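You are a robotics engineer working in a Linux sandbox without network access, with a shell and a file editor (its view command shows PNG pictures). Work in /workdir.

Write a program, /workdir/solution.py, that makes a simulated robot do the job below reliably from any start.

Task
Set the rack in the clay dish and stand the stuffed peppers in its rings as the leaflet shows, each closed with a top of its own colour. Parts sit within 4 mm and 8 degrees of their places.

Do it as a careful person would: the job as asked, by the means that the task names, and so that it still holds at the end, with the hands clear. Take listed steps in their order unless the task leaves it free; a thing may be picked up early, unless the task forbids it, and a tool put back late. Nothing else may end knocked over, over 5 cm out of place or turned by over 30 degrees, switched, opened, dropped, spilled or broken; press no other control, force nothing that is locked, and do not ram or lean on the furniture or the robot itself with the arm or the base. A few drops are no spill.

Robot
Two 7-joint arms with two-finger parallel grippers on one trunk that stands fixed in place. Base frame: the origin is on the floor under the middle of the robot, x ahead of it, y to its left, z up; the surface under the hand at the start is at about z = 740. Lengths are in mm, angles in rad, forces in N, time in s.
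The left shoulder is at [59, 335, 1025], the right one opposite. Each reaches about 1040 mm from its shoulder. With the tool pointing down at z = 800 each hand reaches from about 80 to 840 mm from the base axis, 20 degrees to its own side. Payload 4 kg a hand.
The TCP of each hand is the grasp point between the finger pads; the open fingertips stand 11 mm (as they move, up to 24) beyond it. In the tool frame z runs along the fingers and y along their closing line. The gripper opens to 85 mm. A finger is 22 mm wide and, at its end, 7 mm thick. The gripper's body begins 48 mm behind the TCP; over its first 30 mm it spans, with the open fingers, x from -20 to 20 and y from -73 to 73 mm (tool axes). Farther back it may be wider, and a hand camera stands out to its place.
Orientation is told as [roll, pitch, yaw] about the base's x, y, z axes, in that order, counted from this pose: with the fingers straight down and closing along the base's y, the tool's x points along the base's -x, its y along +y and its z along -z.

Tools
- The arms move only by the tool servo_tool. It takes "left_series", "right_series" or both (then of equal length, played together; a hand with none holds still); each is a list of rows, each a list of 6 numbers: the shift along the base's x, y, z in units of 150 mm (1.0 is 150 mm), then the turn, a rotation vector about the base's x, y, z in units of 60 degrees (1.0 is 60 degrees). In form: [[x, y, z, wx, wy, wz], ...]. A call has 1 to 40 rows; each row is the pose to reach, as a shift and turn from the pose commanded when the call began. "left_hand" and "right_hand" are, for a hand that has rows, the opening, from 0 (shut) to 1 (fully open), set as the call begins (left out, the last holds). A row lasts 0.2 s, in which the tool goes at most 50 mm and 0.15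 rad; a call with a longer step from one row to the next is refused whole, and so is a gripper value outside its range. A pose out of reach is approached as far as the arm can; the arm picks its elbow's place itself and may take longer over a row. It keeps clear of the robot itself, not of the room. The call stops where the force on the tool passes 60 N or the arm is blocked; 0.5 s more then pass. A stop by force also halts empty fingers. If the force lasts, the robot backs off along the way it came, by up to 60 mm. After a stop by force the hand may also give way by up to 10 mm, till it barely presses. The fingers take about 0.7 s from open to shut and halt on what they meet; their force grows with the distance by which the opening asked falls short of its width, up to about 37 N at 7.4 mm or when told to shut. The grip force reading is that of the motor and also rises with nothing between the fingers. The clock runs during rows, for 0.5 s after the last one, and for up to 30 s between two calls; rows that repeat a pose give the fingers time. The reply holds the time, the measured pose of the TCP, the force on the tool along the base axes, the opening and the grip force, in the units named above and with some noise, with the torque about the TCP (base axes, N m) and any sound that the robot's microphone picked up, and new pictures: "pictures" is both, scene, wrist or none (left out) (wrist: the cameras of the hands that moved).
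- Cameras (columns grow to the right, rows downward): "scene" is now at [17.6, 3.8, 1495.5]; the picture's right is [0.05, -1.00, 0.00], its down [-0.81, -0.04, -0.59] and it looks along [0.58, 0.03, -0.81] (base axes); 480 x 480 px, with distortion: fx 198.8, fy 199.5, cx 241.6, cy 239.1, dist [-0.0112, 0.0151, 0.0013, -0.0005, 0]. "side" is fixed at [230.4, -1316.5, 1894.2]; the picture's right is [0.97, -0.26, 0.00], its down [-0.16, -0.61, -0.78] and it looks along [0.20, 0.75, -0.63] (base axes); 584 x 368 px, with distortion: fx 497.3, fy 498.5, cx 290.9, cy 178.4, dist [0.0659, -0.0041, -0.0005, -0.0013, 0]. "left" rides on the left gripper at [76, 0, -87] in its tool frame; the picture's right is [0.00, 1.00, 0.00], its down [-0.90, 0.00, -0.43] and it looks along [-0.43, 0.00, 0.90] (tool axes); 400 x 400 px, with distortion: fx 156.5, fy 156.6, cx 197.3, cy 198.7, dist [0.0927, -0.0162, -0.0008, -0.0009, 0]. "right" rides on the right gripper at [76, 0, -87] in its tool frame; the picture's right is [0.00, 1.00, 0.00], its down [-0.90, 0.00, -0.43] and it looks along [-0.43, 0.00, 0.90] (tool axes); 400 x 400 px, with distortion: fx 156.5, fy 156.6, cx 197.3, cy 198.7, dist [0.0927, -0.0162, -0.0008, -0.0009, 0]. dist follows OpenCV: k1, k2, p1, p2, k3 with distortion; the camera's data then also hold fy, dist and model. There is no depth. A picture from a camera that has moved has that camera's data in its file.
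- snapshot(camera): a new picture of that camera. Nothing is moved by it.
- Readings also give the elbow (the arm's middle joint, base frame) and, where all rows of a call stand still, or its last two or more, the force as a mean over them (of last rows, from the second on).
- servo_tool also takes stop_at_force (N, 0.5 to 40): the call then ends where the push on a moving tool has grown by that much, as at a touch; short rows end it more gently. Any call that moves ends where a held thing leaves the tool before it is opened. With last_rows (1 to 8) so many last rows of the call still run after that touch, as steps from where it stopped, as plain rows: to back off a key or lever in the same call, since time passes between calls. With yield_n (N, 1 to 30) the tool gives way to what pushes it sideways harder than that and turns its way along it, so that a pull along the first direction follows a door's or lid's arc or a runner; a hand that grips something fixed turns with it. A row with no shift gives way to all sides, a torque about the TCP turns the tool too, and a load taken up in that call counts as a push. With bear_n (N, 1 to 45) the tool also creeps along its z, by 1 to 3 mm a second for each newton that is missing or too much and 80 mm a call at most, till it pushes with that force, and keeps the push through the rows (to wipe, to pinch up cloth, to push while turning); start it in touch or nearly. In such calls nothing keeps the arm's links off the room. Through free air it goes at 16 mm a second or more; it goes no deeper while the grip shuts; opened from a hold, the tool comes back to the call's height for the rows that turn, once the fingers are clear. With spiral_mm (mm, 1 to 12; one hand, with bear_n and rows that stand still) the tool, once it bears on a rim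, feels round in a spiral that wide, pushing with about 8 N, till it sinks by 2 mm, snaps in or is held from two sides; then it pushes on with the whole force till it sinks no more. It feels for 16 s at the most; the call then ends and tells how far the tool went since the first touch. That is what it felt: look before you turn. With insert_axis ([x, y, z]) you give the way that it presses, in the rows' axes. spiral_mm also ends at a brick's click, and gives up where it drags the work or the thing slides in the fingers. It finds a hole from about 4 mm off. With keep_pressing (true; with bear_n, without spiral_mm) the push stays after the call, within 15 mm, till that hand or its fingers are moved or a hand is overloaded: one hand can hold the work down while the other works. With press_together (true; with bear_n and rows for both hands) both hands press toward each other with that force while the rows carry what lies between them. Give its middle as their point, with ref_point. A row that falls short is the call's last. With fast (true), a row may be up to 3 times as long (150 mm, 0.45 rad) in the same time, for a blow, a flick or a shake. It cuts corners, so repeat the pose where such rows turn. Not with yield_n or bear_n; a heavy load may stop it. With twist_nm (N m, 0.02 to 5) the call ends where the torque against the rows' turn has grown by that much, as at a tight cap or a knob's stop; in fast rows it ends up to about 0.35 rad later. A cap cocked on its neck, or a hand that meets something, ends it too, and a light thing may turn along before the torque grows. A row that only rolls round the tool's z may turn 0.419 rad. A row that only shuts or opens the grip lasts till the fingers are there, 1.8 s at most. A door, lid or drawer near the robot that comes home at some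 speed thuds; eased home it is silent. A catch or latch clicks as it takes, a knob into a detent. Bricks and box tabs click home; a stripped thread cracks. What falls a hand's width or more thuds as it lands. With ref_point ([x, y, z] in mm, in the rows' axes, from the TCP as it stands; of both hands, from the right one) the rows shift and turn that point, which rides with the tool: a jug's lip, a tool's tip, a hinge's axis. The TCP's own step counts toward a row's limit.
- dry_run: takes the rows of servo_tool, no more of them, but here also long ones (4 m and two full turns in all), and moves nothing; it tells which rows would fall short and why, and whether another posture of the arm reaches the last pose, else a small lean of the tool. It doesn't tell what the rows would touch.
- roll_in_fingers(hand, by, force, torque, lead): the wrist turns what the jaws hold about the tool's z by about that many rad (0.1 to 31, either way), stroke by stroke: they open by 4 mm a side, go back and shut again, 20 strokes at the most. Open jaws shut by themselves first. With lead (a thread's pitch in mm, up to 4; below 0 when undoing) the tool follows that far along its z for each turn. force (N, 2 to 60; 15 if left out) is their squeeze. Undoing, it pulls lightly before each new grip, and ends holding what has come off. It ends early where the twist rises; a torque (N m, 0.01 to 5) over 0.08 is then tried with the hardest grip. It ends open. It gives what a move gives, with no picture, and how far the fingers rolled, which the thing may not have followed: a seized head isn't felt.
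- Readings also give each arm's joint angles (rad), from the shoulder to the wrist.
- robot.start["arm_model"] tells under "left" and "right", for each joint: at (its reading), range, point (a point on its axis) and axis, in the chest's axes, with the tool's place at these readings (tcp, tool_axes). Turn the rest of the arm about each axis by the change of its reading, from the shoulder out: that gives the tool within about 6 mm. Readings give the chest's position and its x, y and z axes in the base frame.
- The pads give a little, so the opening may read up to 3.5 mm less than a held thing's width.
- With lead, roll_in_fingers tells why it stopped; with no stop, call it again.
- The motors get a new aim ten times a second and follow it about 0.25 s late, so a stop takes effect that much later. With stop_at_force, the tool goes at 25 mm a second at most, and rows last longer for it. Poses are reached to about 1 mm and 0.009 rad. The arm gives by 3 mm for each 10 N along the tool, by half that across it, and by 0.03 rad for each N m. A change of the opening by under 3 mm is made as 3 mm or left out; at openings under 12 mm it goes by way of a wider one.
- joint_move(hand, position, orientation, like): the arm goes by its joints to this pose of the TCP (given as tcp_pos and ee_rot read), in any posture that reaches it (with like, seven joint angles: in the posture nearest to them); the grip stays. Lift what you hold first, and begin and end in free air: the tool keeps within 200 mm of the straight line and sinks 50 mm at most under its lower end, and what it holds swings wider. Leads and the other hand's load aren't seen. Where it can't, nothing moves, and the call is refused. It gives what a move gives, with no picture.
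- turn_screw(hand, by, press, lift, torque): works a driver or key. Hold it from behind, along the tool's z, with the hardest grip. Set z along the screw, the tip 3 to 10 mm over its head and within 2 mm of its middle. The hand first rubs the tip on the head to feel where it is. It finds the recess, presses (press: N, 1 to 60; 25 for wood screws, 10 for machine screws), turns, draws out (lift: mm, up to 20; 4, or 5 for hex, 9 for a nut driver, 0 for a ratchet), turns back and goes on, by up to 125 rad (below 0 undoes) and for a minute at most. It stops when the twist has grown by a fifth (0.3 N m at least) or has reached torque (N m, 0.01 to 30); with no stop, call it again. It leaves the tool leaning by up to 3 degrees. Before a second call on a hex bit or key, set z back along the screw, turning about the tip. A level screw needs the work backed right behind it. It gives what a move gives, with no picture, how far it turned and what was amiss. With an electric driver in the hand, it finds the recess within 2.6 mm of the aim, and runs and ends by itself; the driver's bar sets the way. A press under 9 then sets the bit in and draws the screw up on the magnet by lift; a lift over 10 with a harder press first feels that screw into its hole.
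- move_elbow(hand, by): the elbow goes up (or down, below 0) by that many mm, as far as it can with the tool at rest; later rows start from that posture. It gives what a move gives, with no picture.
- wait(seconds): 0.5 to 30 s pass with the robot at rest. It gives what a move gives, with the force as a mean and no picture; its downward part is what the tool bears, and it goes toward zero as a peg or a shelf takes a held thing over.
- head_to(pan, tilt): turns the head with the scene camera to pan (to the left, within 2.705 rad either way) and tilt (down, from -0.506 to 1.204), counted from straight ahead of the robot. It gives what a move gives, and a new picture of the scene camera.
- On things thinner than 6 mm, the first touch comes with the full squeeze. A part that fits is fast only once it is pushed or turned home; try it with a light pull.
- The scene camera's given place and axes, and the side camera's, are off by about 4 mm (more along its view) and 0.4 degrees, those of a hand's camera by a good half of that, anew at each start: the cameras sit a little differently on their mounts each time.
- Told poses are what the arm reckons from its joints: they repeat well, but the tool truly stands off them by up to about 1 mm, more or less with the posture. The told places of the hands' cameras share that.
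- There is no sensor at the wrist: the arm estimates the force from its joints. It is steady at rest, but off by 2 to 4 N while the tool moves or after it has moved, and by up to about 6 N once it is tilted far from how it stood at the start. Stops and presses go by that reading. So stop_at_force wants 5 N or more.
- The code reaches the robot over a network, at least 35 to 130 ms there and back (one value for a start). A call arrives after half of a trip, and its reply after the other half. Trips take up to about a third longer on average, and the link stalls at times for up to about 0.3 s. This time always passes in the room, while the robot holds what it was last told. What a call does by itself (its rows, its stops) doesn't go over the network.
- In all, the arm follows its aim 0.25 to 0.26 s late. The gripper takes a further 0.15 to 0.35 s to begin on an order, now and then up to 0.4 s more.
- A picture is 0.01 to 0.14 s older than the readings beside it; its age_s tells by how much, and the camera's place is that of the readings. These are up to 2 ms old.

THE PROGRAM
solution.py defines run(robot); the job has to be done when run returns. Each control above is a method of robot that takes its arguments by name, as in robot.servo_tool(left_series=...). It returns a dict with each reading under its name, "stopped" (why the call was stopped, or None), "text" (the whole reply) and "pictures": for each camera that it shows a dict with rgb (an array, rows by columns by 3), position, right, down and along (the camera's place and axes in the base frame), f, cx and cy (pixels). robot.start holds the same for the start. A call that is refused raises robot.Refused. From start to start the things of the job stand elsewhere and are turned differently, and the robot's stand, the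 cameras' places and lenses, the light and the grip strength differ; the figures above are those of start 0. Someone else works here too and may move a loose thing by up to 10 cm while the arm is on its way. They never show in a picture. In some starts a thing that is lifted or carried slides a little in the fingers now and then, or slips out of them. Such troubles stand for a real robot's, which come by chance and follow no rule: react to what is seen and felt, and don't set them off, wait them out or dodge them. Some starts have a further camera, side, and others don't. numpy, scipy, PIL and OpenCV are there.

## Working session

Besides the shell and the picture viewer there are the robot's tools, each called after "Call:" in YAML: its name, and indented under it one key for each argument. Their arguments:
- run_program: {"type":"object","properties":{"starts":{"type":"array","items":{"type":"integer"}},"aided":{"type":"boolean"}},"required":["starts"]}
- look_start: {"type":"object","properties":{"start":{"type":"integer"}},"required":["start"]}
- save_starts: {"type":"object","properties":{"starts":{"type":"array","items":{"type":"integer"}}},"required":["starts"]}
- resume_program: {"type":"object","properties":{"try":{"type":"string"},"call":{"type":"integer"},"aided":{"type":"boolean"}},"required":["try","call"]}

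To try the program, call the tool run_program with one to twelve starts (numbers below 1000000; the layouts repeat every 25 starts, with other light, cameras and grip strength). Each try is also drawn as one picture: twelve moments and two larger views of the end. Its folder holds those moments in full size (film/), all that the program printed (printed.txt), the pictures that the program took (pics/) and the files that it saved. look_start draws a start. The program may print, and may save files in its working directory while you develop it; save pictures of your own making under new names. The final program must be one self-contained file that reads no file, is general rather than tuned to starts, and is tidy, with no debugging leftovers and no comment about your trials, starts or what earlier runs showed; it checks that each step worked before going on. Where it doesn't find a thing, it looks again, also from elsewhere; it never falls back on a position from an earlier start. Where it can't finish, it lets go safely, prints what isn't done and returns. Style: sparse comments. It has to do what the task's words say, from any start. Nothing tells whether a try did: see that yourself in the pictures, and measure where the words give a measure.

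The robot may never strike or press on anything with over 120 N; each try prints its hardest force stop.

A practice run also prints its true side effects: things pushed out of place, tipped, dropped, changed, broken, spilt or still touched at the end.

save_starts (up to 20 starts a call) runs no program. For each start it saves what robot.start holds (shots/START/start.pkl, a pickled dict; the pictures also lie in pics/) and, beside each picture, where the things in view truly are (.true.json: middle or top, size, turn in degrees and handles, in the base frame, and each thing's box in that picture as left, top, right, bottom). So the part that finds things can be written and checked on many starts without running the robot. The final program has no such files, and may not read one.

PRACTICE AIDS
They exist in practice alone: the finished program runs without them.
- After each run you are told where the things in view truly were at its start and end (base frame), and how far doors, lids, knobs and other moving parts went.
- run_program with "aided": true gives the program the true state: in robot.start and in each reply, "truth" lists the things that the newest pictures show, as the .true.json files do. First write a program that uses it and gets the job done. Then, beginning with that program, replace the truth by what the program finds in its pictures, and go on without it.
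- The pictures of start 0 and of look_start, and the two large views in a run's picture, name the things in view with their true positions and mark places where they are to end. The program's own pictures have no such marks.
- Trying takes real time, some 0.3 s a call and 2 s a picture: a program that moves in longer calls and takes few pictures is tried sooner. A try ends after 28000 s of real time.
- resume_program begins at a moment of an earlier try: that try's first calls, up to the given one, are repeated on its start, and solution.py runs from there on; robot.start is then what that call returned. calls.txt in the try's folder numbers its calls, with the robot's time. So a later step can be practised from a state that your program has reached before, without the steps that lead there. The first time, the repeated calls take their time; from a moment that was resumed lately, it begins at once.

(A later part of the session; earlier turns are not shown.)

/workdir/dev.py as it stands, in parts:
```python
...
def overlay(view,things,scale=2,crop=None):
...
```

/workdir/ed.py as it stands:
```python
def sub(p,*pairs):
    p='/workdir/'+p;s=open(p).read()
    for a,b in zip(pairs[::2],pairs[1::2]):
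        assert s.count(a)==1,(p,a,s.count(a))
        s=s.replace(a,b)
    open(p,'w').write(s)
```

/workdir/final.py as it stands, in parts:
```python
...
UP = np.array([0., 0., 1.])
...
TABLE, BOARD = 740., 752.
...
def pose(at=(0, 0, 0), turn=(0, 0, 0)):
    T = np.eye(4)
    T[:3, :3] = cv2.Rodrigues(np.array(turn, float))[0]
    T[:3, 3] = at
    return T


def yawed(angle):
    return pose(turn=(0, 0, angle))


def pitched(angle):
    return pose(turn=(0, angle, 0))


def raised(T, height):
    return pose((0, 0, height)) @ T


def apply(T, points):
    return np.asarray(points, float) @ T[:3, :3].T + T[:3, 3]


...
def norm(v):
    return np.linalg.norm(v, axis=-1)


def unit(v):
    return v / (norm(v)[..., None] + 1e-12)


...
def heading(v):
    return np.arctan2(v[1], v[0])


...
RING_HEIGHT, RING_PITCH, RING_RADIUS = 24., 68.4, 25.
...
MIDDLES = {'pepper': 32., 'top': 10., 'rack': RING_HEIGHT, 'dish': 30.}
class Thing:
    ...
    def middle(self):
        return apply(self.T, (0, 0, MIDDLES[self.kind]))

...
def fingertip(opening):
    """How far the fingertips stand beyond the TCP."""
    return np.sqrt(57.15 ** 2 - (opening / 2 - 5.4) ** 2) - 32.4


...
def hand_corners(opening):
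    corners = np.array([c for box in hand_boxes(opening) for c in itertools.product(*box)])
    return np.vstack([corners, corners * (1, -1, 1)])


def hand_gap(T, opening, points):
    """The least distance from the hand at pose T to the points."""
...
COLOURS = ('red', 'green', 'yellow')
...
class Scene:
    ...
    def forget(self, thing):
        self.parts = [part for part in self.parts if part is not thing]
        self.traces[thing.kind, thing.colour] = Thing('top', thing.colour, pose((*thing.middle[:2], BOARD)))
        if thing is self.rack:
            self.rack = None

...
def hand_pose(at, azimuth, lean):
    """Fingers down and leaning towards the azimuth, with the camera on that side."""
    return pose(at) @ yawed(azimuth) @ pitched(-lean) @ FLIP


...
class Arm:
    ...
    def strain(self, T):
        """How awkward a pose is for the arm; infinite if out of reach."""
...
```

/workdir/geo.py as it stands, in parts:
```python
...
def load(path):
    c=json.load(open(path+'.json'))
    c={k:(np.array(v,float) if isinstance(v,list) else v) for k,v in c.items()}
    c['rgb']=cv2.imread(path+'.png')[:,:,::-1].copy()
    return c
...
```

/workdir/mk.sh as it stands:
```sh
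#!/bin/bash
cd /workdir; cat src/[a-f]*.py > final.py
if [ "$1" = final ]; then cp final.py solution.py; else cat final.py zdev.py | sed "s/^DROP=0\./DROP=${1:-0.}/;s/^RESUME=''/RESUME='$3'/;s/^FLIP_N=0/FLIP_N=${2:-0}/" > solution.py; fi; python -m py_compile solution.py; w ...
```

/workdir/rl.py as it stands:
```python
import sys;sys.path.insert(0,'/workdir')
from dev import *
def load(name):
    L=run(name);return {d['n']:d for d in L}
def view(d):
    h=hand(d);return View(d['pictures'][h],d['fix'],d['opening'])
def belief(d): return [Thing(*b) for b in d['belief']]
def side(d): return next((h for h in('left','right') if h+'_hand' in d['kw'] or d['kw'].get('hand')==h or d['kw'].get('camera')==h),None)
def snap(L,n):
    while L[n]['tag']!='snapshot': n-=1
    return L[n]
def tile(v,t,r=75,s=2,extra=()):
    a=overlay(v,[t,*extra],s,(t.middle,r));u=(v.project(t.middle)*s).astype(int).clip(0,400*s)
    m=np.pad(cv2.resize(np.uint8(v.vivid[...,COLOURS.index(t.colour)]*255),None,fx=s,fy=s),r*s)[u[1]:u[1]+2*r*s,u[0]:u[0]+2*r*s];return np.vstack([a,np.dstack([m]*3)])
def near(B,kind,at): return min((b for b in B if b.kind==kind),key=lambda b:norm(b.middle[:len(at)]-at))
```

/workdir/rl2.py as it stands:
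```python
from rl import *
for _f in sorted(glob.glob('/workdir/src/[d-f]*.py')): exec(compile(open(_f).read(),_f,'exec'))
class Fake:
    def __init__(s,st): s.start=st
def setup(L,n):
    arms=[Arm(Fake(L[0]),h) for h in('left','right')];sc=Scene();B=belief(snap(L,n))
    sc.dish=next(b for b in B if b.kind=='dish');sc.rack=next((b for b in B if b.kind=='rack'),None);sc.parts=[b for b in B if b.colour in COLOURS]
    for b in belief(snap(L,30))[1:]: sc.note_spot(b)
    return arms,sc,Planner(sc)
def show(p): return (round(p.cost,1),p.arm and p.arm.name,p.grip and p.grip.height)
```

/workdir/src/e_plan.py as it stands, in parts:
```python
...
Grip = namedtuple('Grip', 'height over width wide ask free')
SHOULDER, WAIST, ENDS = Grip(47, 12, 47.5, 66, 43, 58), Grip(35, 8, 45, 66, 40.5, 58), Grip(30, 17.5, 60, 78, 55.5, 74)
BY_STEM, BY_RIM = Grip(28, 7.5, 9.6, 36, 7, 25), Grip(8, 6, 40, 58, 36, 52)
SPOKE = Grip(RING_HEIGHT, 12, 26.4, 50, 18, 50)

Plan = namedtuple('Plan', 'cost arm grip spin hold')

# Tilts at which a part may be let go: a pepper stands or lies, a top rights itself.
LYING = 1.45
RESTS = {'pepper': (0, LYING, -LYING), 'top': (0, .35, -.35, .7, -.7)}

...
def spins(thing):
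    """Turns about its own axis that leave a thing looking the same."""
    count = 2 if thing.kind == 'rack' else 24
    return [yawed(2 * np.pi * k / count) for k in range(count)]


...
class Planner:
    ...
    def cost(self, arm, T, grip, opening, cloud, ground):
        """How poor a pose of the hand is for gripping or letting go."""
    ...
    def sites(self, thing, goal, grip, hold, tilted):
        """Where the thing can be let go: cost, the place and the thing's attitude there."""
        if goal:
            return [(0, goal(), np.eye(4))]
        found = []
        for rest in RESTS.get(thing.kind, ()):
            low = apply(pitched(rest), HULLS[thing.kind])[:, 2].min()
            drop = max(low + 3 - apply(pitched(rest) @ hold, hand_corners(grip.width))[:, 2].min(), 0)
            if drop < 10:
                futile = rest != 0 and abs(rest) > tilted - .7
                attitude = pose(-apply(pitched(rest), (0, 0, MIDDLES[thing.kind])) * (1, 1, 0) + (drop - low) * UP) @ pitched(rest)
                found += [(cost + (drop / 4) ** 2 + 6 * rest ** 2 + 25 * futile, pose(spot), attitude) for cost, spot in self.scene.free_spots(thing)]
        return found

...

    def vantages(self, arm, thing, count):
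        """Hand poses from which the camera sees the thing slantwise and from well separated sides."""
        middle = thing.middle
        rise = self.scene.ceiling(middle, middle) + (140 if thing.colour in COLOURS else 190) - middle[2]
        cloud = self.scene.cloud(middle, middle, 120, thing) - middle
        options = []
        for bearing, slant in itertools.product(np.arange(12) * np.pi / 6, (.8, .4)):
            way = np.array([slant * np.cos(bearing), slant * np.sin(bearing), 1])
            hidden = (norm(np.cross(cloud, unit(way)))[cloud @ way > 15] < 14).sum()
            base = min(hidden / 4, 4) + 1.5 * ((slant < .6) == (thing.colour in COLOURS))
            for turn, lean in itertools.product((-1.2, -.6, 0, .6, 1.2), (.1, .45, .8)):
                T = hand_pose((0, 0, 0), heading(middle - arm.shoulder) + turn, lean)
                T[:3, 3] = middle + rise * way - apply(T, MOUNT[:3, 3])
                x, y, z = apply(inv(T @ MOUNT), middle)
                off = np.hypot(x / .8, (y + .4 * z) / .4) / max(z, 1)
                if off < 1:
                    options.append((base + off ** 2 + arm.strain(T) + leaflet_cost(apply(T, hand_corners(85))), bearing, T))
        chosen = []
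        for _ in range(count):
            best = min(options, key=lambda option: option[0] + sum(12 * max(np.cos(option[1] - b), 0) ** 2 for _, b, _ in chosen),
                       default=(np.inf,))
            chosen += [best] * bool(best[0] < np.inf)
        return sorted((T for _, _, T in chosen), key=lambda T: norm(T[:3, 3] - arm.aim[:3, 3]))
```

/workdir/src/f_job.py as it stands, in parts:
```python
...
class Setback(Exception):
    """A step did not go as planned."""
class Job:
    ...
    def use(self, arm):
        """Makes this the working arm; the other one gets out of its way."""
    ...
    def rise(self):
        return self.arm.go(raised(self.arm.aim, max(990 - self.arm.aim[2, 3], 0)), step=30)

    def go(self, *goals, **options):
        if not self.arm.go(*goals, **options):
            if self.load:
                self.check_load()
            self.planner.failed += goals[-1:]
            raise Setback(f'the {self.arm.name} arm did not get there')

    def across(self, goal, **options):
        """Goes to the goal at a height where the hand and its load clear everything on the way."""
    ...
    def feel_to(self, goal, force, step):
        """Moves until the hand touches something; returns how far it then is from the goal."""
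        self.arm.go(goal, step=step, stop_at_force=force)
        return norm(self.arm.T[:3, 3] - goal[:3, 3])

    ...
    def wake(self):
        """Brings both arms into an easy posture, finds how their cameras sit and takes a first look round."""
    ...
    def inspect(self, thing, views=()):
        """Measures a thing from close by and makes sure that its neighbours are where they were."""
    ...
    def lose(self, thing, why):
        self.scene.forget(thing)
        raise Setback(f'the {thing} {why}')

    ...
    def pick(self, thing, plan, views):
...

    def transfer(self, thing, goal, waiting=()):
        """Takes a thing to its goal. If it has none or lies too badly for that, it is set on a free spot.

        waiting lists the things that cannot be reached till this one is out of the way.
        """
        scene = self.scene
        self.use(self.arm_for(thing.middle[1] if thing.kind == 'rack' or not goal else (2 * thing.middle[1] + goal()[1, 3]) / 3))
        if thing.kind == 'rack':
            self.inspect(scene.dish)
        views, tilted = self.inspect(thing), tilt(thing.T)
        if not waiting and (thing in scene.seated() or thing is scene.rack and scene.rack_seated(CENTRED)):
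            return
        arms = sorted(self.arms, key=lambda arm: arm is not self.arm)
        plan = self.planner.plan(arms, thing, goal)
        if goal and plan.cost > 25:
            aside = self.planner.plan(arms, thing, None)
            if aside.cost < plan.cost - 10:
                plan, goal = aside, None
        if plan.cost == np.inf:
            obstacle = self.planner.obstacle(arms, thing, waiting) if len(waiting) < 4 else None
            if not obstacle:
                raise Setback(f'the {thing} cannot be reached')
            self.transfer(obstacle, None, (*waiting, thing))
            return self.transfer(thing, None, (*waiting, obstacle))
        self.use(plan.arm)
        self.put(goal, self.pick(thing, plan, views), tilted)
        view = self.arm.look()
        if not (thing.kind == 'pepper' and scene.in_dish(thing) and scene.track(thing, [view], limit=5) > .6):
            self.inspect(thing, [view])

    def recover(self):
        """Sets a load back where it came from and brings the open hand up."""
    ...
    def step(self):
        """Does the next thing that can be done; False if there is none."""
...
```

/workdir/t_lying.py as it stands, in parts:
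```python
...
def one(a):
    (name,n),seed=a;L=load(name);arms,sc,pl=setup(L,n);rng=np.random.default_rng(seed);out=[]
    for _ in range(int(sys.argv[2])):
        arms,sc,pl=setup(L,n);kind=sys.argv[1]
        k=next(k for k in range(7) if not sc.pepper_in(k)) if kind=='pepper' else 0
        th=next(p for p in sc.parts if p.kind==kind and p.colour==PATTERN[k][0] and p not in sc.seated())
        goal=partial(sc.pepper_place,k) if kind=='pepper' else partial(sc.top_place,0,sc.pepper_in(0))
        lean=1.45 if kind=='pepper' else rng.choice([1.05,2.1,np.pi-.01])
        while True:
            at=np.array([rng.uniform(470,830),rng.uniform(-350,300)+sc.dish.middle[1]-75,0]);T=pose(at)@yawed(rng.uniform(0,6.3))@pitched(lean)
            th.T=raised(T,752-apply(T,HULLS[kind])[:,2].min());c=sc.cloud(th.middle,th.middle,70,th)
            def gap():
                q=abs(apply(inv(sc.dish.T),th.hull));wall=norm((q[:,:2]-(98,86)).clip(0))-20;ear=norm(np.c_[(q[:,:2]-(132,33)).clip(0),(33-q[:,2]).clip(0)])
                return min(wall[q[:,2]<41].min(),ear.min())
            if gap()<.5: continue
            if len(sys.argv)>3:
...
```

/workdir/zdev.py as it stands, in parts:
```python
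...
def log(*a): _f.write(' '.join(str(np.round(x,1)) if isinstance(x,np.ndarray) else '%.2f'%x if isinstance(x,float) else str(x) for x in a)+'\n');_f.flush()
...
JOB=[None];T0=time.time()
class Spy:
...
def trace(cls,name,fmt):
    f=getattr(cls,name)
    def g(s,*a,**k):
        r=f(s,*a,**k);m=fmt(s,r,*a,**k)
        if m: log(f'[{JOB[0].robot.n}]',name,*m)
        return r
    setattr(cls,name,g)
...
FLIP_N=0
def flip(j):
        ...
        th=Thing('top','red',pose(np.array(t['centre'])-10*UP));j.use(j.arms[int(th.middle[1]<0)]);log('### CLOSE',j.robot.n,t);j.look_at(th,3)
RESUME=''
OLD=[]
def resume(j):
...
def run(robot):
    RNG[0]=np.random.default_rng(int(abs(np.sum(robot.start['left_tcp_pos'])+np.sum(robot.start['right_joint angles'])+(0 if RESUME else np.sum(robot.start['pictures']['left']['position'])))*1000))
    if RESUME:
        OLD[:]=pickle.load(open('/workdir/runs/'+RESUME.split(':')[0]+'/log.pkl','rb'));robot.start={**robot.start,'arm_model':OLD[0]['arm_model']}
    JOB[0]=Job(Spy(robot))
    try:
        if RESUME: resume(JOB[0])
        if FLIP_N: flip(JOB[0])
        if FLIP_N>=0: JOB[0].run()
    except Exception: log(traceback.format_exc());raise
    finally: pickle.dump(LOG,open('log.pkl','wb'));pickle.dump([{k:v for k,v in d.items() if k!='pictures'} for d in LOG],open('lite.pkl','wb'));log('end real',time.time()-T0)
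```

```bash
cd /workdir && python - <<'E'
from ed import sub
sub('src/e_plan.py',"""# Tilts at which a part may be let go: a pepper stands or lies, a top rights itself.
LYING = 1.45
RESTS = {'pepper': (0, LYING, -LYING), 'top': (0, .35, -.35, .7, -.7)}""","""# Tilts at which a part may be let go: a pepper stands or lies, a top rights itself or rests on its rim and stem.
LYING, OVERTURNED = 1.45, 2.1
RESTS = {'pepper': (0, LYING, -LYING), 'top': (0, .35, -.35, .7, -.7, OVERTURNED, -OVERTURNED)}""",
"6 * rest ** 2 + 25 * futile","6 * min(rest ** 2, 2) + 25 * futile")
sub('t_lying.py',"rng.choice([1.05,2.1,np.pi-.01])","2.1")
E
export OMP_NUM_THREADS=1 OPENBLAS_NUM_THREADS=1; time python t_lying.py top 10; python t_lying.py top 6 wall
```

```text
start160 [483.  69.] -31 2.1: 47a8 17a8 1G28
start160 [815.  75.] 1 2.1: 56a8 12a8 0G28
start160 [ 700. -206.] -0 2.1: 46a8 19a8 0G28
start160 [818. -17.] -125 2.1: BLOCKED None
start160 [ 724. -196.] 49 2.1: 51a8 18a8 0G28
start160 [653. 120.] -23 2.1: 56a8 13a8 0G28
start150 [760. -85.] -162 2.1: 47a8 15a8 1G28
start150 [472. 139.] -166 2.1: BLOCKED green top
start150 [ 688. -187.] -57 2.1: 46a8 15a8 1G28
start155 [ 568. -178.] -66 2.1: BLOCKED red top
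start155 [655. 207.] -80 2.1: 46a8 30a8 0G28
start155 [ 727. -289.] 38 2.1: 47a8 13a8 0G28
start158 [729. -96.] 1 2.1: 47a8 12a8 1G28
start158 [750. 290.] 37 2.1: 48a8 31a8 0G28
start159 [818.  82.] -8 2.1: 52a8 12a8 0G28
start159 [ 765. -142.] -45 2.1: BLOCKED green pepper
start159 [657. 338.] 172 2.1: BLOCKED None
start159 [611. 377.] -25 2.1: 47a8 13a8 0G28
start159 [815. 190.] 48 2.1: 55a8 31a8 0G28
start159 [687. -79.] -24 2.1: BLOCKED green pepper
start159 [759. -64.] 136 2.1: BLOCKED green pepper
Counter({1: 29, 2: 14}) 50
start160 [ 690. -158.] 15 2.1: BLOCKED None
start160 [538.  40.] -31 2.1: 49a8 17a8 1G28
start160 [807.  69.] 1 2.1: BLOCKED None
start160 [550.  80.] -165 2.1: BLOCKED None
start160 [ 605. -147.] 10 2.1: BLOCKED None
start150 [656. 214.] 52 2.1: BLOCKED None
start150 [743. -56.] 153 2.1: BLOCKED None
start150 [743. -62.] -162 2.1: BLOCKED None
start150 [639. -67.] 146 2.1: BLOCKED None
start150 [595. -59.] -89 2.1: BLOCKED None
start155 [632. -66.] -66 2.1: BLOCKED None
start155 [567.  31.] -97 2.1: BLOCKED None
start155 [645. -73.] 99 2.1: 46a8 13a8 0G28
start155 [698. 190.] -113 2.1: 62a8 13a8 0G28
start155 [661. -70.] 125 2.1: BLOCKED None
start155 [661. 190.] -80 2.1: 46a8 30a8 0G28
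start158 [585.  14.] -71 2.1: BLOCKED None
start158 [658.  14.] 156 2.1: BLOCKED None
start158 [542.  13.] -173 2.1: BLOCKED None
start158 [729.  16.] -126 2.1: BLOCKED None
start158 [693.  13.] 1 2.1: BLOCKED None
start159 [772. 108.] -8 2.1: BLOCKED None
start159 [525. 157.] 136 2.1: BLOCKED None
start159 [699.  40.] -45 2.1: BLOCKED None
start159 [656. 315.] 172 2.1: BLOCKED None
start159 [622. 318.] -25 2.1: BLOCKED None
start159 [774. 186.] 48 2.1: BLOCKED None
Counter({2: 4, 1: 3}) 30
real	1m56.564s
user	3m0.784s
sys	0m0.271s
```

```bash
cd /workdir && python - <<'E'
from ed import sub
sub('src/e_plan.py','''    def vantages(self, arm, thing, count):''','''    def raking(self, arm, thing):
        """The pose in which the shut fingertips rest on a thing at the dish's wall, and the way clear of that wall."""
        wall = (thing.middle - self.scene.dish.hull) * (1, 1, 0)
        away = unit(wall[norm(wall) < norm(wall).min() + 10].mean(0))
        cloud, hull = self.scene.cloud(thing.middle, thing.middle, 200, thing), thing.hull
        options = [(np.inf, None)]
        for back, side, lean in itertools.product((12, 6, 0), (-1, 1), (0, .25, .5)):
            at = np.r_[(thing.middle - back * away)[:2], 0]
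            at[2] = hull[norm((hull - at)[:, :2]) < 11, 2].max(initial=thing.middle[2]) - 4
            T = hand_pose(at, heading(away) + side * np.pi / 2, lean) @ pose((0, 0, -fingertip(0)))
            if norm(wall).min() < 70 and hand_gap(pose(RAKE * away) @ T, 0, cloud) > 3:
                options.append((self.cost(arm, T, SHUT, 0, cloud, TABLE) + 4 * lean - back / 2, T))
        return min(options, key=first)[1], RAKE * away

    def vantages(self, arm, thing, count):''',
"SPOKE = Grip(RING_HEIGHT, 12, 26.4, 50, 18, 50)\n","SPOKE, SHUT = Grip(RING_HEIGHT, 12, 26.4, 50, 18, 50), Grip(0, 0, 0, 0, 0, 0)\nRAKE = 45.\n")
sub('src/f_job.py','''            if not obstacle:
                raise Setback(f'the {thing} cannot be reached')
''','''            if not obstacle:
                self.rake(thing)
                self.lose(thing, 'could not be gripped where it lay')
''','''    def transfer(self, thing, goal, waiting=()):''','''    def rake(self, thing):
        """Draws a thing clear of the dish's wall with the shut fingertips, if that can be done."""
        T, way = self.planner.raking(self.arm, thing)
        if T is not None and thing.colour in COLOURS:
            self.across(raised(T, 25), grip=0, rest=3)
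            self.feel_to(T, 5, 3)
            self.feel_to(pose(way) @ self.arm.aim, 12, 5)

    def transfer(self, thing, goal, waiting=()):''')
sub('zdev.py',"RESUME=''\n","""def wall(j):
    j.wake();sc=j.scene;rng=RNG[0];D=sc.dish.T;P=[p for p in sc.parts if p.kind=='pepper'];Q=[p for p in sc.parts if p.kind=='top']
    j.step()
    slots=[(x,s*106,0,s) for x in(-60,60) for s in(-1,1)]+[(s*118,y,s,0) for y in(-68,68) for s in(-1,1)]
    slots=[s for s in slots if apply(D,(s[0],s[1],0))[0]<735];slots=[slots[k] for k in rng.permutation(len(slots))]
    for th in [P[k] for k in rng.permutation(7)[:2]]+[Q[k] for k in rng.permutation(7)[:2]]:
        try:
            j.use(j.arms[int(th.middle[1]<0)]);views=j.inspect(th);best=(np.inf,);cloud=sc.cloud(th.middle,th.middle,200,th);top=th.kind=='top';g=BY_STEM if top else SHOULDER
            for s in slots:
                n=D[:3,:3]@(s[2],s[3],0);at=apply(D,(s[0],s[1],0))+n*(21 if top else 25)
                if any(norm((p.middle-at)[:2])<62 for p in sc.parts if p is not th): continue
                for lean,sg in((.85,1),(1.,1),(-.8,-1)) if top else((.8,1),(.5,1),(0,-1)):
                    hold=hand_pose(g.height*UP,0,lean)@pose((0,0,g.over-fingertip(g.width)))
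                    pk=min(((j.planner.cost(j.arm,th.T@sp@hold,g,g.wide,cloud,th.hull[:,2].min()),sp) for sp in spins(th)),key=first)
                    for a in(-1.57,1.57,-1.2,1.2,-2,2):
                        out=pose(at+30*UP)@yawed(heading(n)+a)@pitched(sg*(2.2 if top else 1.45))@pose((0,0,-MIDDLES[th.kind]))@hold;C=sc.cloud(at,at,200,th)
                        while hand_gap(out,g.free,C)<3 or apply(out,hand_corners(40))[:,2].min()<BOARD+6: out=raised(out,3)
                        c=pk[0]+j.arm.strain(out)+j.arm.strain(raised(out,80))+3*rng.random()+(out[2,3]-790)/10
                        if c<best[0]: best=(c,pk[1],hold,out,s)
            log('wall',th,float(best[0]),best[3][:3,3] if best[1:] else '')
            if best[0]>200: continue
            slots.remove(best[4]);j.pick(th,Plan(0,j.arm,g,best[1],best[2]),views);j.across(best[3]);j.load=None;j.arm.go(grip=g.free,rest=6);j.rise();sc.forget(th)
        except Setback: j.recover()
    log('### WALL DONE',j.robot.n);j.wake=j.survey
trace(Planner,'raking',lambda s,r,a,th:(th,r[0] is not None and r[0][:3,3],r[1]))
RESUME=''
""","        if FLIP_N: flip(JOB[0])\n","        if FLIP_N==99: wall(JOB[0])\n        elif FLIP_N: flip(JOB[0])\n")
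E
./mk.sh 0. 99
```

```text
1674 solution.py
```

Call:
run_program:
  starts: [175,180]
  aided: true

```text
start 175: the program ran to its end; ended at 1221 s after 769 calls; force stops 0; side effects: none; picture: runs/029_start175/film.png
truly, at the start (base frame, mm): clay dish middle [650.0, 75.0, 772.0], turned -90.0 degrees; pepper rack middle [733.0, 363.0, 790.0], turned -90.0 degrees; stuffed yellow pepper middle [643.0, -210.0, 782.0], turned -90.0 degrees; yellow pepper top middle [487.0, 380.0, 757.0], turned 39.0 degrees; stuffed red pepper middle [643.0, -125.0, 782.0], turned -53.0 degrees; red pepper top middle [556.0, -391.0, 757.0], turned -173.0 degrees; stuffed red pepper middle [809.0, -326.0, 782.0], turned -112.0 degrees; red pepper top middle [475.0, 190.0, 757.0], turned 27.0 degrees; stuffed green pepper middle [725.0, -125.0, 782.0], turned 21.0 degrees; green pepper top middle [486.0, 106.0, 757.0], turned 126.0 degrees; stuffed green pepper middle [643.0, -295.0, 782.0], turned 58.0 degrees; green pepper top middle [521.0, -223.0, 769.0], turned -163.0 degrees; stuffed green pepper middle [725.0, -210.0, 782.0], turned 95.0 degrees; green pepper top middle [571.0, 284.0, 769.0], turned -55.0 degrees; stuffed green pepper middle [727.0, -315.0, 782.0], turned -114.0 degrees; green pepper top middle [805.0, -101.0, 769.0], turned 118.0 degrees
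truly, at the end (base frame, mm): clay dish middle [650.0, 75.0, 772.0], turned -90.0 degrees; pepper rack middle [650.0, 76.0, 797.0], turned -90.0 degrees; stuffed yellow pepper middle [649.0, 75.0, 789.0], turned -111.0 degrees; yellow pepper top middle [648.0, 75.0, 830.0], turned 114.0 degrees; stuffed red pepper middle [648.0, 145.0, 789.0], turned 66.0 degrees; red pepper top middle [649.0, 144.0, 830.0], turned -141.0 degrees; stuffed red pepper middle [650.0, 7.0, 789.0], turned -19.0 degrees; red pepper top middle [649.0, 8.0, 830.0], turned -17.0 degrees; stuffed green pepper middle [590.0, 111.0, 789.0], turned 26.0 degrees; green pepper top middle [590.0, 110.0, 830.0], turned 123.0 degrees; stuffed green pepper middle [708.0, 42.0, 789.0], turned 131.0 degrees; green pepper top middle [709.0, 111.0, 830.0], turned -69.0 degrees; stuffed green pepper middle [709.0, 111.0, 789.0], turned -90.0 degrees; green pepper top middle [591.0, 43.0, 830.0], turned -125.0 degrees; stuffed green pepper middle [592.0, 42.0, 789.0], turned -80.0 degrees; green pepper top middle [708.0, 42.0, 830.0], turned 88.0 degrees

start 180: the program ran to its end; ended at 2367 s after 1339 calls; force stops 0; side effects: none; picture: runs/029_start180/film.png
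truly, at the start (base frame, mm): clay dish middle [705.0, 60.0, 772.0], turned -177.0 degrees; pepper rack middle [783.0, 313.0, 790.0], turned -90.0 degrees; stuffed yellow pepper middle [693.0, -260.0, 782.0], turned -90.0 degrees; yellow pepper top middle [611.0, 401.0, 769.0], turned 111.0 degrees; stuffed red pepper middle [691.0, -157.0, 782.0], turned 36.0 degrees; red pepper top middle [537.0, -195.0, 757.0], turned -135.0 degrees; stuffed red pepper middle [775.0, -345.0, 782.0], turned -16.0 degrees; red pepper top middle [539.0, 408.0, 757.0], turned -23.0 degrees; stuffed green pepper middle [775.0, -259.0, 782.0], turned 125.0 degrees; green pepper top middle [573.0, -299.0, 769.0], turned -80.0 degrees; stuffed green pepper middle [855.0, -373.0, 782.0], turned -12.0 degrees; green pepper top middle [552.0, -401.0, 757.0], turned 8.0 degrees; stuffed green pepper middle [699.0, -431.0, 762.0], turned -166.0 degrees; green pepper top middle [551.0, 268.0, 762.0], turned 7.0 degrees; stuffed green pepper middle [857.0, -260.0, 782.0], turned 132.0 degrees; green pepper top middle [849.0, -189.0, 769.0], turned -3.0 degrees
truly, at the end (base frame, mm): clay dish middle [705.0, 60.0, 772.0], turned -177.0 degrees; pepper rack middle [706.0, 61.0, 797.0], turned -176.0 degrees; stuffed yellow pepper middle [706.0, 62.0, 789.0], turned 80.0 degrees; yellow pepper top middle [705.0, 62.0, 830.0], turned 140.0 degrees; stuffed red pepper middle [775.0, 65.0, 789.0], turned 79.0 degrees; red pepper top middle [775.0, 65.0, 830.0], turned -74.0 degrees; stuffed red pepper middle [638.0, 57.0, 789.0], turned -18.0 degrees; red pepper top middle [638.0, 56.0, 830.0], turned 34.0 degrees; stuffed green pepper middle [737.0, 121.0, 789.0], turned 82.0 degrees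; green pepper top middle [667.0, 119.0, 830.0], turned 40.0 degrees; stuffed green pepper middle [675.0, 0.0, 789.0], turned 125.0 degrees; green pepper top middle [675.0, 0.0, 830.0], turned -154.0 degrees; stuffed green pepper middle [743.0, 5.0, 789.0], turned 54.0 degrees; green pepper top middle [771.0, -190.0, 765.0], turned 90.0 degrees; stuffed green pepper middle [668.0, 118.0, 789.0], turned 125.0 degrees; green pepper top middle [736.0, 121.0, 830.0], turned 12.0 degrees
Looking again: the yellow pepper does not go down into its place.
Looking again: there is no way to set the wire rack down.
Looking again: the green pepper is not where it was.
Looking again: the green top could not be gripped where it lay.
Looking again: the green top could not be gripped where it lay.
Looking again: the green top could not be gripped where it lay.
Looking again: the green top could not be gripped where it lay.
Looking again: the green top could not be gripped where it lay.
Looking again: the green top could not be gripped where it lay.
Looking again: the green top could not be gripped where it lay.
Looking again: the green top could not be gripped where it lay.
Looking again: the green top could not be gripped where it lay.
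Looking again: the green top could not be gripped where it lay.
Looking again: the green top could not be gripped where it lay.
Looking again: the green top could not be gripped where it lay.
Looking again: the green top could not be gripped where it lay.
Looking again: the green top could not be gripped where it lay.
Looking again: the green top could not be gripped where it lay.
Looking again: the green top could not be gripped where it lay.
Not done: close the green pepper in ring 7.
```

```bash
cd /workdir && cat > lg.sh <<'E'
#!/bin/bash
# lg.sh RUN FROM TO [all]: the log between two calls
awk -v a=$2 -v b=$3 '{ if (match($0,/^\[[0-9]+\]/)) n=substr($0,2,RLENGTH-2)+0; if (n>=a && n<=b) print }' runs/$1/log.txt | { if [ -z "$4" ]; then grep -v "track 0\|track 1\|track FAIL\|update"; else cat; fi; } | cut -c1-${W:-170}
E
chmod +x lg.sh; grep "^wall\|WALL" runs/029_start175/log.txt; sed -n '/WALL DONE/,$p' runs/029_start175/log.txt | grep "measure.*tilt [0-9][0-9]\|plan [0-9][0-9]\|plan inf\|plan.*False" | cut -c1-120; echo; grep "^wall\|WALL" runs/029_start180/log.txt; sed -n '/WALL DONE/,$p' runs/029_start180/log.txt | grep -v "track 0\|track 1\|track FAIL" | head -44 | cut -c1-190
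```

```text
wall green pepper 6.63 [527.5  -2.5 815.5]
wall green pepper 9.87 [560.7 219.5 818.5]
wall red top 4.04 [553.3 -75.7 801.3]
wall red top 48.22 [689.3 -75.5 855.3]
### WALL DONE 137
[297] measure True green pepper at [577. 220. 773.] tilt 84 err [ 0.8 -0.1 -1.5] true tilt 83
[297] plan inf None None None True
[297] plan 51.17 left 30 1.45 False
[321] measure True green pepper at [736. 368. 773.] tilt 83 err [ 0.1  0.1 -1.6] true tilt 83
[331] measure True green pepper at [476.  -1. 762.] tilt 81 err [ 0.6  0.6 -1. ] true tilt 83
[331] plan 11.76 left 47 0.64 True
[358] measure True green pepper at [736. 368. 773.] tilt 83 err [ 0.  -0.1 -1.7] true tilt 83
[358] plan 29.89 left 47 -0.48 True
[358] plan 16.36 left 47 -0.96 False
[453] measure True red top at [571. -77. 763.] tilt 123 err [ 0.  -0.5 -1.6] true tilt 120
[453] plan inf None None None True
[453] plan 56.98 left 8 -1.76 False
[476] measure True red top at [ 637. -125.  763.] tilt 122 err [-0.  -0.5 -2.1] true tilt 120
[484] measure True red top at [741. -98. 764.] tilt 122 err [-0.9 -0.3 -0.7] true tilt 120
[484] plan inf None None None True
[484] plan 17.32 left 8 -1.28 False
[555] measure True red top at [ 637. -125.  763.] tilt 122 err [ 0.3 -0.5 -1.7] true tilt 120
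[555] plan inf None None None True
[555] plan 12.91 left 8 1.44 False

wall yellow pepper 5.42 [566.2 -35.9 816.5]
wall green pepper 8.22 [566.8 104.3 827.5]
wall green top 44.37 [623.3 -82.  801.3]
wall green top 43.75 [605.1 184.5 810.3]
### WALL DONE 135
### WALL DONE 135
[158] signs 10 0.89 green top at [643. -80. 764.] tilt 122 err [ 0.4 -0.5 -1.4] true tilt 120; 0.86 green pepper at [ 778. -193.  782.] tilt 4 err [1.  0.2 0.1] true tilt 0; 0.84 green top a
[158] update 10 16 missing {} real t 270.96
[158] === wire rack goal t 293.20
[164] measure True clay dish at [705.  60. 772.] tilt 0 err [ 0.1 -0.3 -0. ] true tilt 0
[168] measure True wire rack at [706.  58. 797.] tilt 0 err [ 0.6 -0.6  0.5] true tilt 0
[168] === yellow pepper goal t 314.60
[176] measure True yellow pepper at [410.  25. 764.] tilt 84 err [0.6 0.7 1.2] true tilt 83
[176] plan 2.84 left 47 0.80 True
[182] feel_to [-0.2  0.6  0.8] None [-4.5, -2.3, -0.8] 66.40 0.00
[192] feel_to [0.  0.6 6.9] touch [-1.5, 5.6, -1.3] 46.40 11.90
[198] feel_to [-0.4 -0.7  6.3] touch [-2.0, 5.0, -1.7] 46.40 11.30
[204] feel_to [1.  0.8 7.2] touch [-1.2, 4.4, -2.1] 46.40 11.10
[204] !!! SETBACK the yellow pepper does not go down into its place
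[208] feel_to [-0.6 -0.8  1.1] touch [-3.0, -1.0, 0.4] 46.40 11.20
[231] signs 10 0.87 yellow pepper at [406.  25. 762.] tilt 83 err [0.1 1.2 0.5] true tilt 83; 0.20 yellow top at [961. 161. 806.] tilt 62 err [ 350.4 -239.8   36.7] true tilt 0; 0.17 yellow 
[231] update 10 16 missing {} real t 375.79
[231] === wire rack goal t 417.90
[237] measure True clay dish at [705.  60. 772.] tilt 0 err [ 0.  -0.2 -0. ] true tilt 0
[241] measure True wire rack at [707.  56. 797.] tilt 0 err [ 0.6 -1.   0.5] true tilt 0
[241] plan 0.64 right 24.00 0.30 True
[245] feel_to [-1.   0.6  1. ] None [0.8, 0.0, 0.8] 50.40 0.00
[249] !!! SETBACK there is no way to set the wire rack down
[252] feel_to [-0.6  0.2  2. ] None [1.2, 2.8, 1.9] 27.20 24.00
[267] signs 6 
[267] update 6 16 missing {} real t 426.52
[267] === yellow pepper goal t 467.50
[275] measure True yellow pepper at [407.  25. 763.] tilt 86 err [0.8 0.7 0.8] true tilt 83
[275] plan 2.21 left 47 0.80 True
[281] feel_to [-0.2  0.1  0.2] None [-3.1, -1.2, -1.6] 66.00 0.00
[292] feel_to [-0.4  0.2 -0.4] None [-4.6, -2.6, -2.3] 46.40 11.50
[293] feel_to [-0.3  0.8  3.2] touch [-5.3, -3.2, 0.1] 46.40 11.90
[296] === red pepper goal t 525.20
[303] measure True red pepper at [ 692. -155.  782.] tilt 0 err [0.9 1.5 0. ] true tilt 0
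[303] plan 0.25 left 47 0.48 True
[307] feel_to [-0.1 -0.7 -0. ] None [-3.3, 2.9, -1.5] 65.60 0.10
[317] feel_to [-0.1 -0.2 -0.2] None [-1.9, 0.7, -1.1] 46.40 12.30
[318] feel_to [ 0.2 -0.9  3.1] None [-5.0, 1.7, 1.4] 46.80 13.00
[321] === red pepper goal t 561.00
[330] measure True red pepper at [ 776. -346.  782.] tilt 0 err [ 0.6 -0.8  0. ] true tilt 0
[330] plan 0.83 right 47 0.16 True
[334] feel_to [-0.4  0.4  0.8] None [0.5, 0.4, 0.6] 66.40 0.20
[344] feel_to [-0.7  0.5  1. ] None [0.7, 1.1, -0.2] 46.40 12.30
[345] feel_to [-0.1  0.7  3. ] None [0.7, -0.3, 3.9] 46.80 12.60
```

```bash
cd /workdir && ./lg.sh 029_start180 176 204 all | grep -v FAIL | head -12;  ./lg.sh 029_start180 241 252 all; grep -n "raking\|green top.*tilt 1[0-9][0-9]" runs/029_start180/log.txt | grep -v "track\|signs" | head -12 | cut -c1-150; python - <<'E'
from rl2 import *
L=load('029_start180');ims=[]
for n in(188,194,249):
    d=snap(L,n);ims.append(overlay(view(d),[b for b in belief(d) if b.kind=='rack' or b.colour=='yellow'],1.3));print(d['n'],d['T'][:3].round(2).tolist())
cv2.imwrite('pics/x.png',np.hstack(ims))
E
```

```text
[176] track 0.78 2 0.64 0.88 yellow pepper at [407.  21. 765.] tilt 115 err [-2.  -3.   2.4] true tilt 83
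[176] measure True yellow pepper at [410.  25. 764.] tilt 84 err [0.6 0.7 1.2] true tilt 83
[176] plan 2.84 left 47 0.80 True
[181] track 0.81 1 0.83 0.80 yellow pepper at [410.  26. 760.] tilt 85 err [ 0.7  2.  -2.8] true tilt 83
[181] track 0.85 3 0.75 0.91 yellow pepper at [409.  25. 762.] tilt 87 err [-0.2  0.9 -0.8] true tilt 83
[182] feel_to [-0.2  0.6  0.8] None [-4.5, -2.3, -0.8] 66.40 0.00
[183] track 0.81 1 0.94 0.72 yellow pepper at [412.  28. 762.] tilt 87 err [ 2.9  3.9 -0.8] true tilt 83
[186] track 0.81 1 0.94 0.72 yellow pepper at [413.  31. 828.] tilt 87 err [ 4.8  6.  -1.3] true tilt 83
[189] track 0.65 1 0.80 0.56 yellow pepper at [701. 138. 882.] tilt 1 err [-0.1  1.7 -5.9] true tilt 4
[189] track 0.62 1 0.80 0.49 yellow pepper at [701. 132. 884.] tilt 14 err [-0.  -3.5 -4.1] true tilt 4
[189] track 0.70 1 0.74 0.67 yellow pepper at [701. 143. 883.] tilt 13 err [-0.3  6.5 -5. ] true tilt 4
[189] track 0.48 1 0.64 0.37 yellow pepper at [701. 128. 887.] tilt 28 err [ 0.3 -7.7 -1.4] true tilt 4
[241] track 0.96 2 0.96 0.14 wire rack at [707.  56. 798.] tilt 0 err [ 0.7 -1.   0.6] true tilt 0
[241] track 0.96 2 0.96 0.14 wire rack at [707.  56. 797.] tilt 0 err [ 0.6 -1.   0.5] true tilt 0
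[241] measure True wire rack at [707.  56. 797.] tilt 0 err [ 0.6 -1.   0.5] true tilt 0
[241] track 0.91 2 0.91 0.14 clay dish at [705.  60. 772.] tilt 0 err [-0.3 -0.2 -0. ] true tilt 0
[241] plan 0.64 right 24.00 0.30 True
[244] track 0.85 1 0.85 0.14 wire rack at [707.  56. 798.] tilt 0 err [ 0.6 -1.2  1.5] true tilt 0
[244] track 0.93 3 0.93 0.14 wire rack at [707.  56. 797.] tilt 0 err [ 0.7 -1.1  0.5] true tilt 0
[245] feel_to [-1.   0.6  1. ] None [0.8, 0.0, 0.8] 50.40 0.00
[246] track 0.88 1 0.88 0.14 wire rack at [707.  56. 799.] tilt 0 err [ 0.7 -0.7  1.6] true tilt 0
[249] track 0.73 1 0.73 0.14 wire rack at [709.  53. 840.] tilt 14 err [ 0.7 -0.6  3.2] true tilt 15
[249] !!! SETBACK there is no way to set the wire rack down
[252] feel_to [-0.6  0.2  2. ] None [1.2, 2.8, 1.9] 27.20 24.00
375:[672] measure True green top at [643. -81. 766.] tilt 122 err [-0.3 -0.7  0.7] true tilt 120
381:[672] raking green top [648.2 -67.  807.6] [  2.5 -44.9   0. ]
391:[706] measure True green top at [643. -92. 765.] tilt 123 err [ 1.1  0.9 -0. ] true tilt 120
422:[773] measure True green top at [624. 186. 765.] tilt 124 err [0.4 0.6 0. ] true tilt 120
431:[773] raking green top [630.6 186.2 807.8] [-2.9 44.9  0. ]
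441:[805] measure True green top at [624. 186. 765.] tilt 123 err [-0.1  0.5  0.3] true tilt 120
450:[805] raking green top [630.2 186.1 808.2] [-1.4 45.   0. ]
460:[837] measure True green top at [624. 186. 766.] tilt 123 err [-0.1  0.6  0.6] true tilt 120
469:[837] raking green top [630.2 186.2 808.5] [-0.6 45.   0. ]
479:[869] measure True green top at [624. 185. 766.] tilt 123 err [-0.1  1.2  1.1] true tilt 120
488:[869] raking green top [630.2 185.8 809. ] [-0.9 45.   0. ]
498:[901] measure True green top at [623. 185. 765.] tilt 121 err [-0.8  0.9  0.4] true tilt 120
186 [[-0.54, -0.75, 0.38, 394.2], [-0.52, 0.65, 0.55, 8.1], [-0.66, 0.1, -0.75, 837.3]]
189 [[0.05, -1.0, 0.03, 700.9], [-0.7, -0.06, -0.71, 143.2], [0.71, 0.01, -0.71, 911.2]]
249 [[0.8, 0.54, 0.25, 685.2], [0.52, -0.84, 0.16, 82.2], [0.3, -0.0, -0.95, 842.7]]
```

View /workdir/pics/x.png

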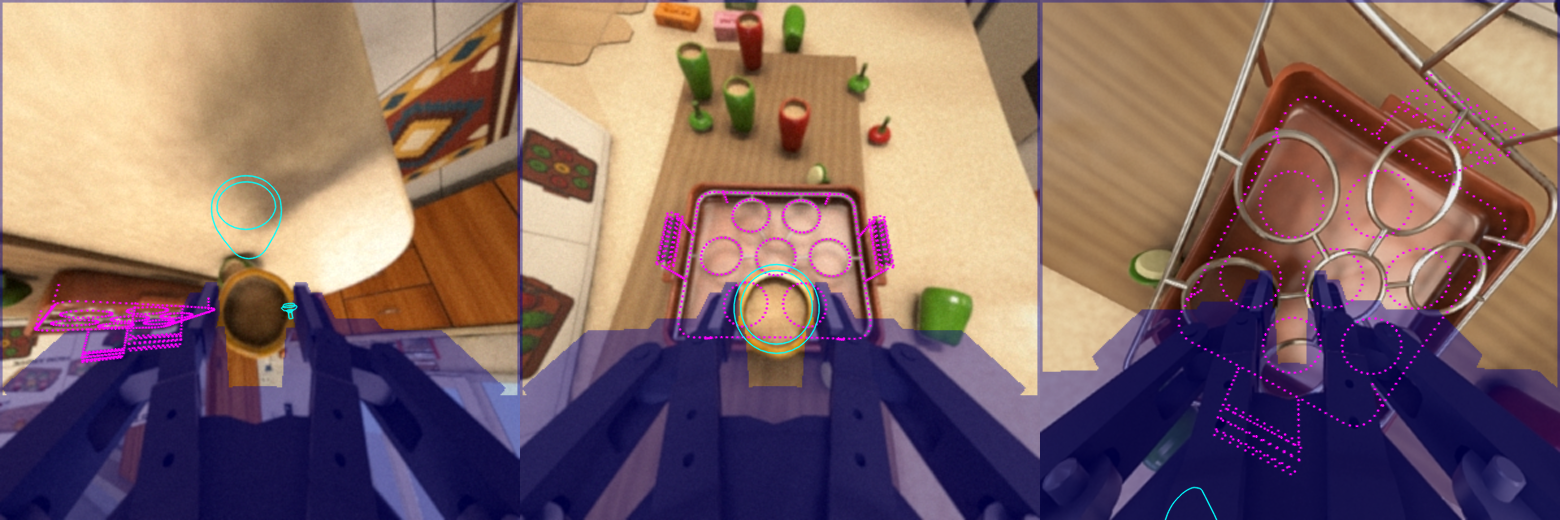

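```bash
cd /workdir && ./lg.sh 029_start180 672 680 | grep -A3 raking; ./lg.sh 029_start180 773 780 | grep -A3 raking; python - <<'E'
import re,glob,numpy as np,collections
G=[]
for f in glob.glob('runs/0[12][0-9]_*/log.txt'):
    if int(f[5:8])<16: continue
    g=collections.defaultdict(list)
    for l in open(f):
        m=re.match(r'\[(\d+)\] track (\S+) 1 \S+ \S+ (\w+ \w+) at \[(.*?)\] tilt (\d+) err \[(.*?)\] true tilt (\d+)',l)
        if m and float(m[4].split()[2])>800+35*('top' in m[3]) and 'dish' not in m[3]: g[m[1],m[3]].append((0 if m[2]=='FAIL' else float(m[2]),np.array(m[6].split(),float),int(m[5]),int(m[7])))
    G+=[(f[5:-8],k,v) for k,v in g.items()]
S=np.array([0,.25,.25,.5,.5,.8,.8]);print(len(G),sum(len(v)>1 for _,_,v in G))
for f,k,v in G:
    if 1<len(v)<=7:
        m=np.array([x[0] for x in v])-.1*S[:len(v)];i=m.argmax()
        if i: print(f,k,'first %.2f err %.1f tilt %d'%(v[0][0],np.linalg.norm(v[0][1][:2]),v[0][2]),'| chosen',i,'%.2f err %.1f tilt %d'%(v[i][0],np.linalg.norm(v[i][1][:2]),v[i][2]),'true',v[0][3])
E
```

```text
[672] raking green top [648.2 -67.  807.6] [  2.5 -44.9   0. ]
[676] feel_to [0.1 0.2 3.3] touch [0.4, -0.9, 1.3] 0.00 19.60
[677] feel_to [-0.7 -1.1 -0.6] None [-0.1, -0.8, 0.3] 0.00 18.90
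[677] !!! SETBACK the green top could not be gripped where it lay
[773] raking green top [630.6 186.2 807.8] [-2.9 44.9  0. ]
[777] feel_to [0.1 0.3 4.5] touch [-3.3, 1.3, -0.2] 0.00 13.20
[778] feel_to [-0.7 -0.  -0.5] None [-4.0, -0.8, -2.8] 0.00 13.10
[778] !!! SETBACK the green top could not be gripped where it lay
1156 152
024_start35 ('536', 'red top') first 0.58 err 1.4 tilt 82 | chosen 1 0.61 err 1.6 tilt 68 true 80
026_start31 ('325', 'red pepper') first 0.72 err 0.6 tilt 83 | chosen 2 0.77 err 0.1 tilt 97 true 83
029_start180 ('189', 'yellow pepper') first 0.65 err 1.7 tilt 1 | chosen 2 0.70 err 6.5 tilt 13 true 4
017_start11 ('509', 'red top') first 0.00 err 1.0 tilt 1 | chosen 1 0.64 err 0.6 tilt 15 true 1
018_start30 ('581', 'green top') first 0.00 err 0.9 tilt 0 | chosen 1 0.75 err 0.3 tilt 13 true 1
024_start31 ('1064', 'green top') first 0.56 err 1.3 tilt 29 | chosen 1 0.75 err 1.6 tilt 18 true 29
024_start31 ('1066', 'green top') first 0.72 err 1.3 tilt 14 | chosen 1 0.75 err 1.8 tilt 1 true 13
020_start53 ('33', 'red top') first 0.00 err 1.1 tilt 0 | chosen 1 0.62 err 1.4 tilt 14 true 0
028_start156 ('434', 'green top') first 0.58 err 5.6 tilt 22 | chosen 1 0.85 err 2.0 tilt 9 true 5
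```

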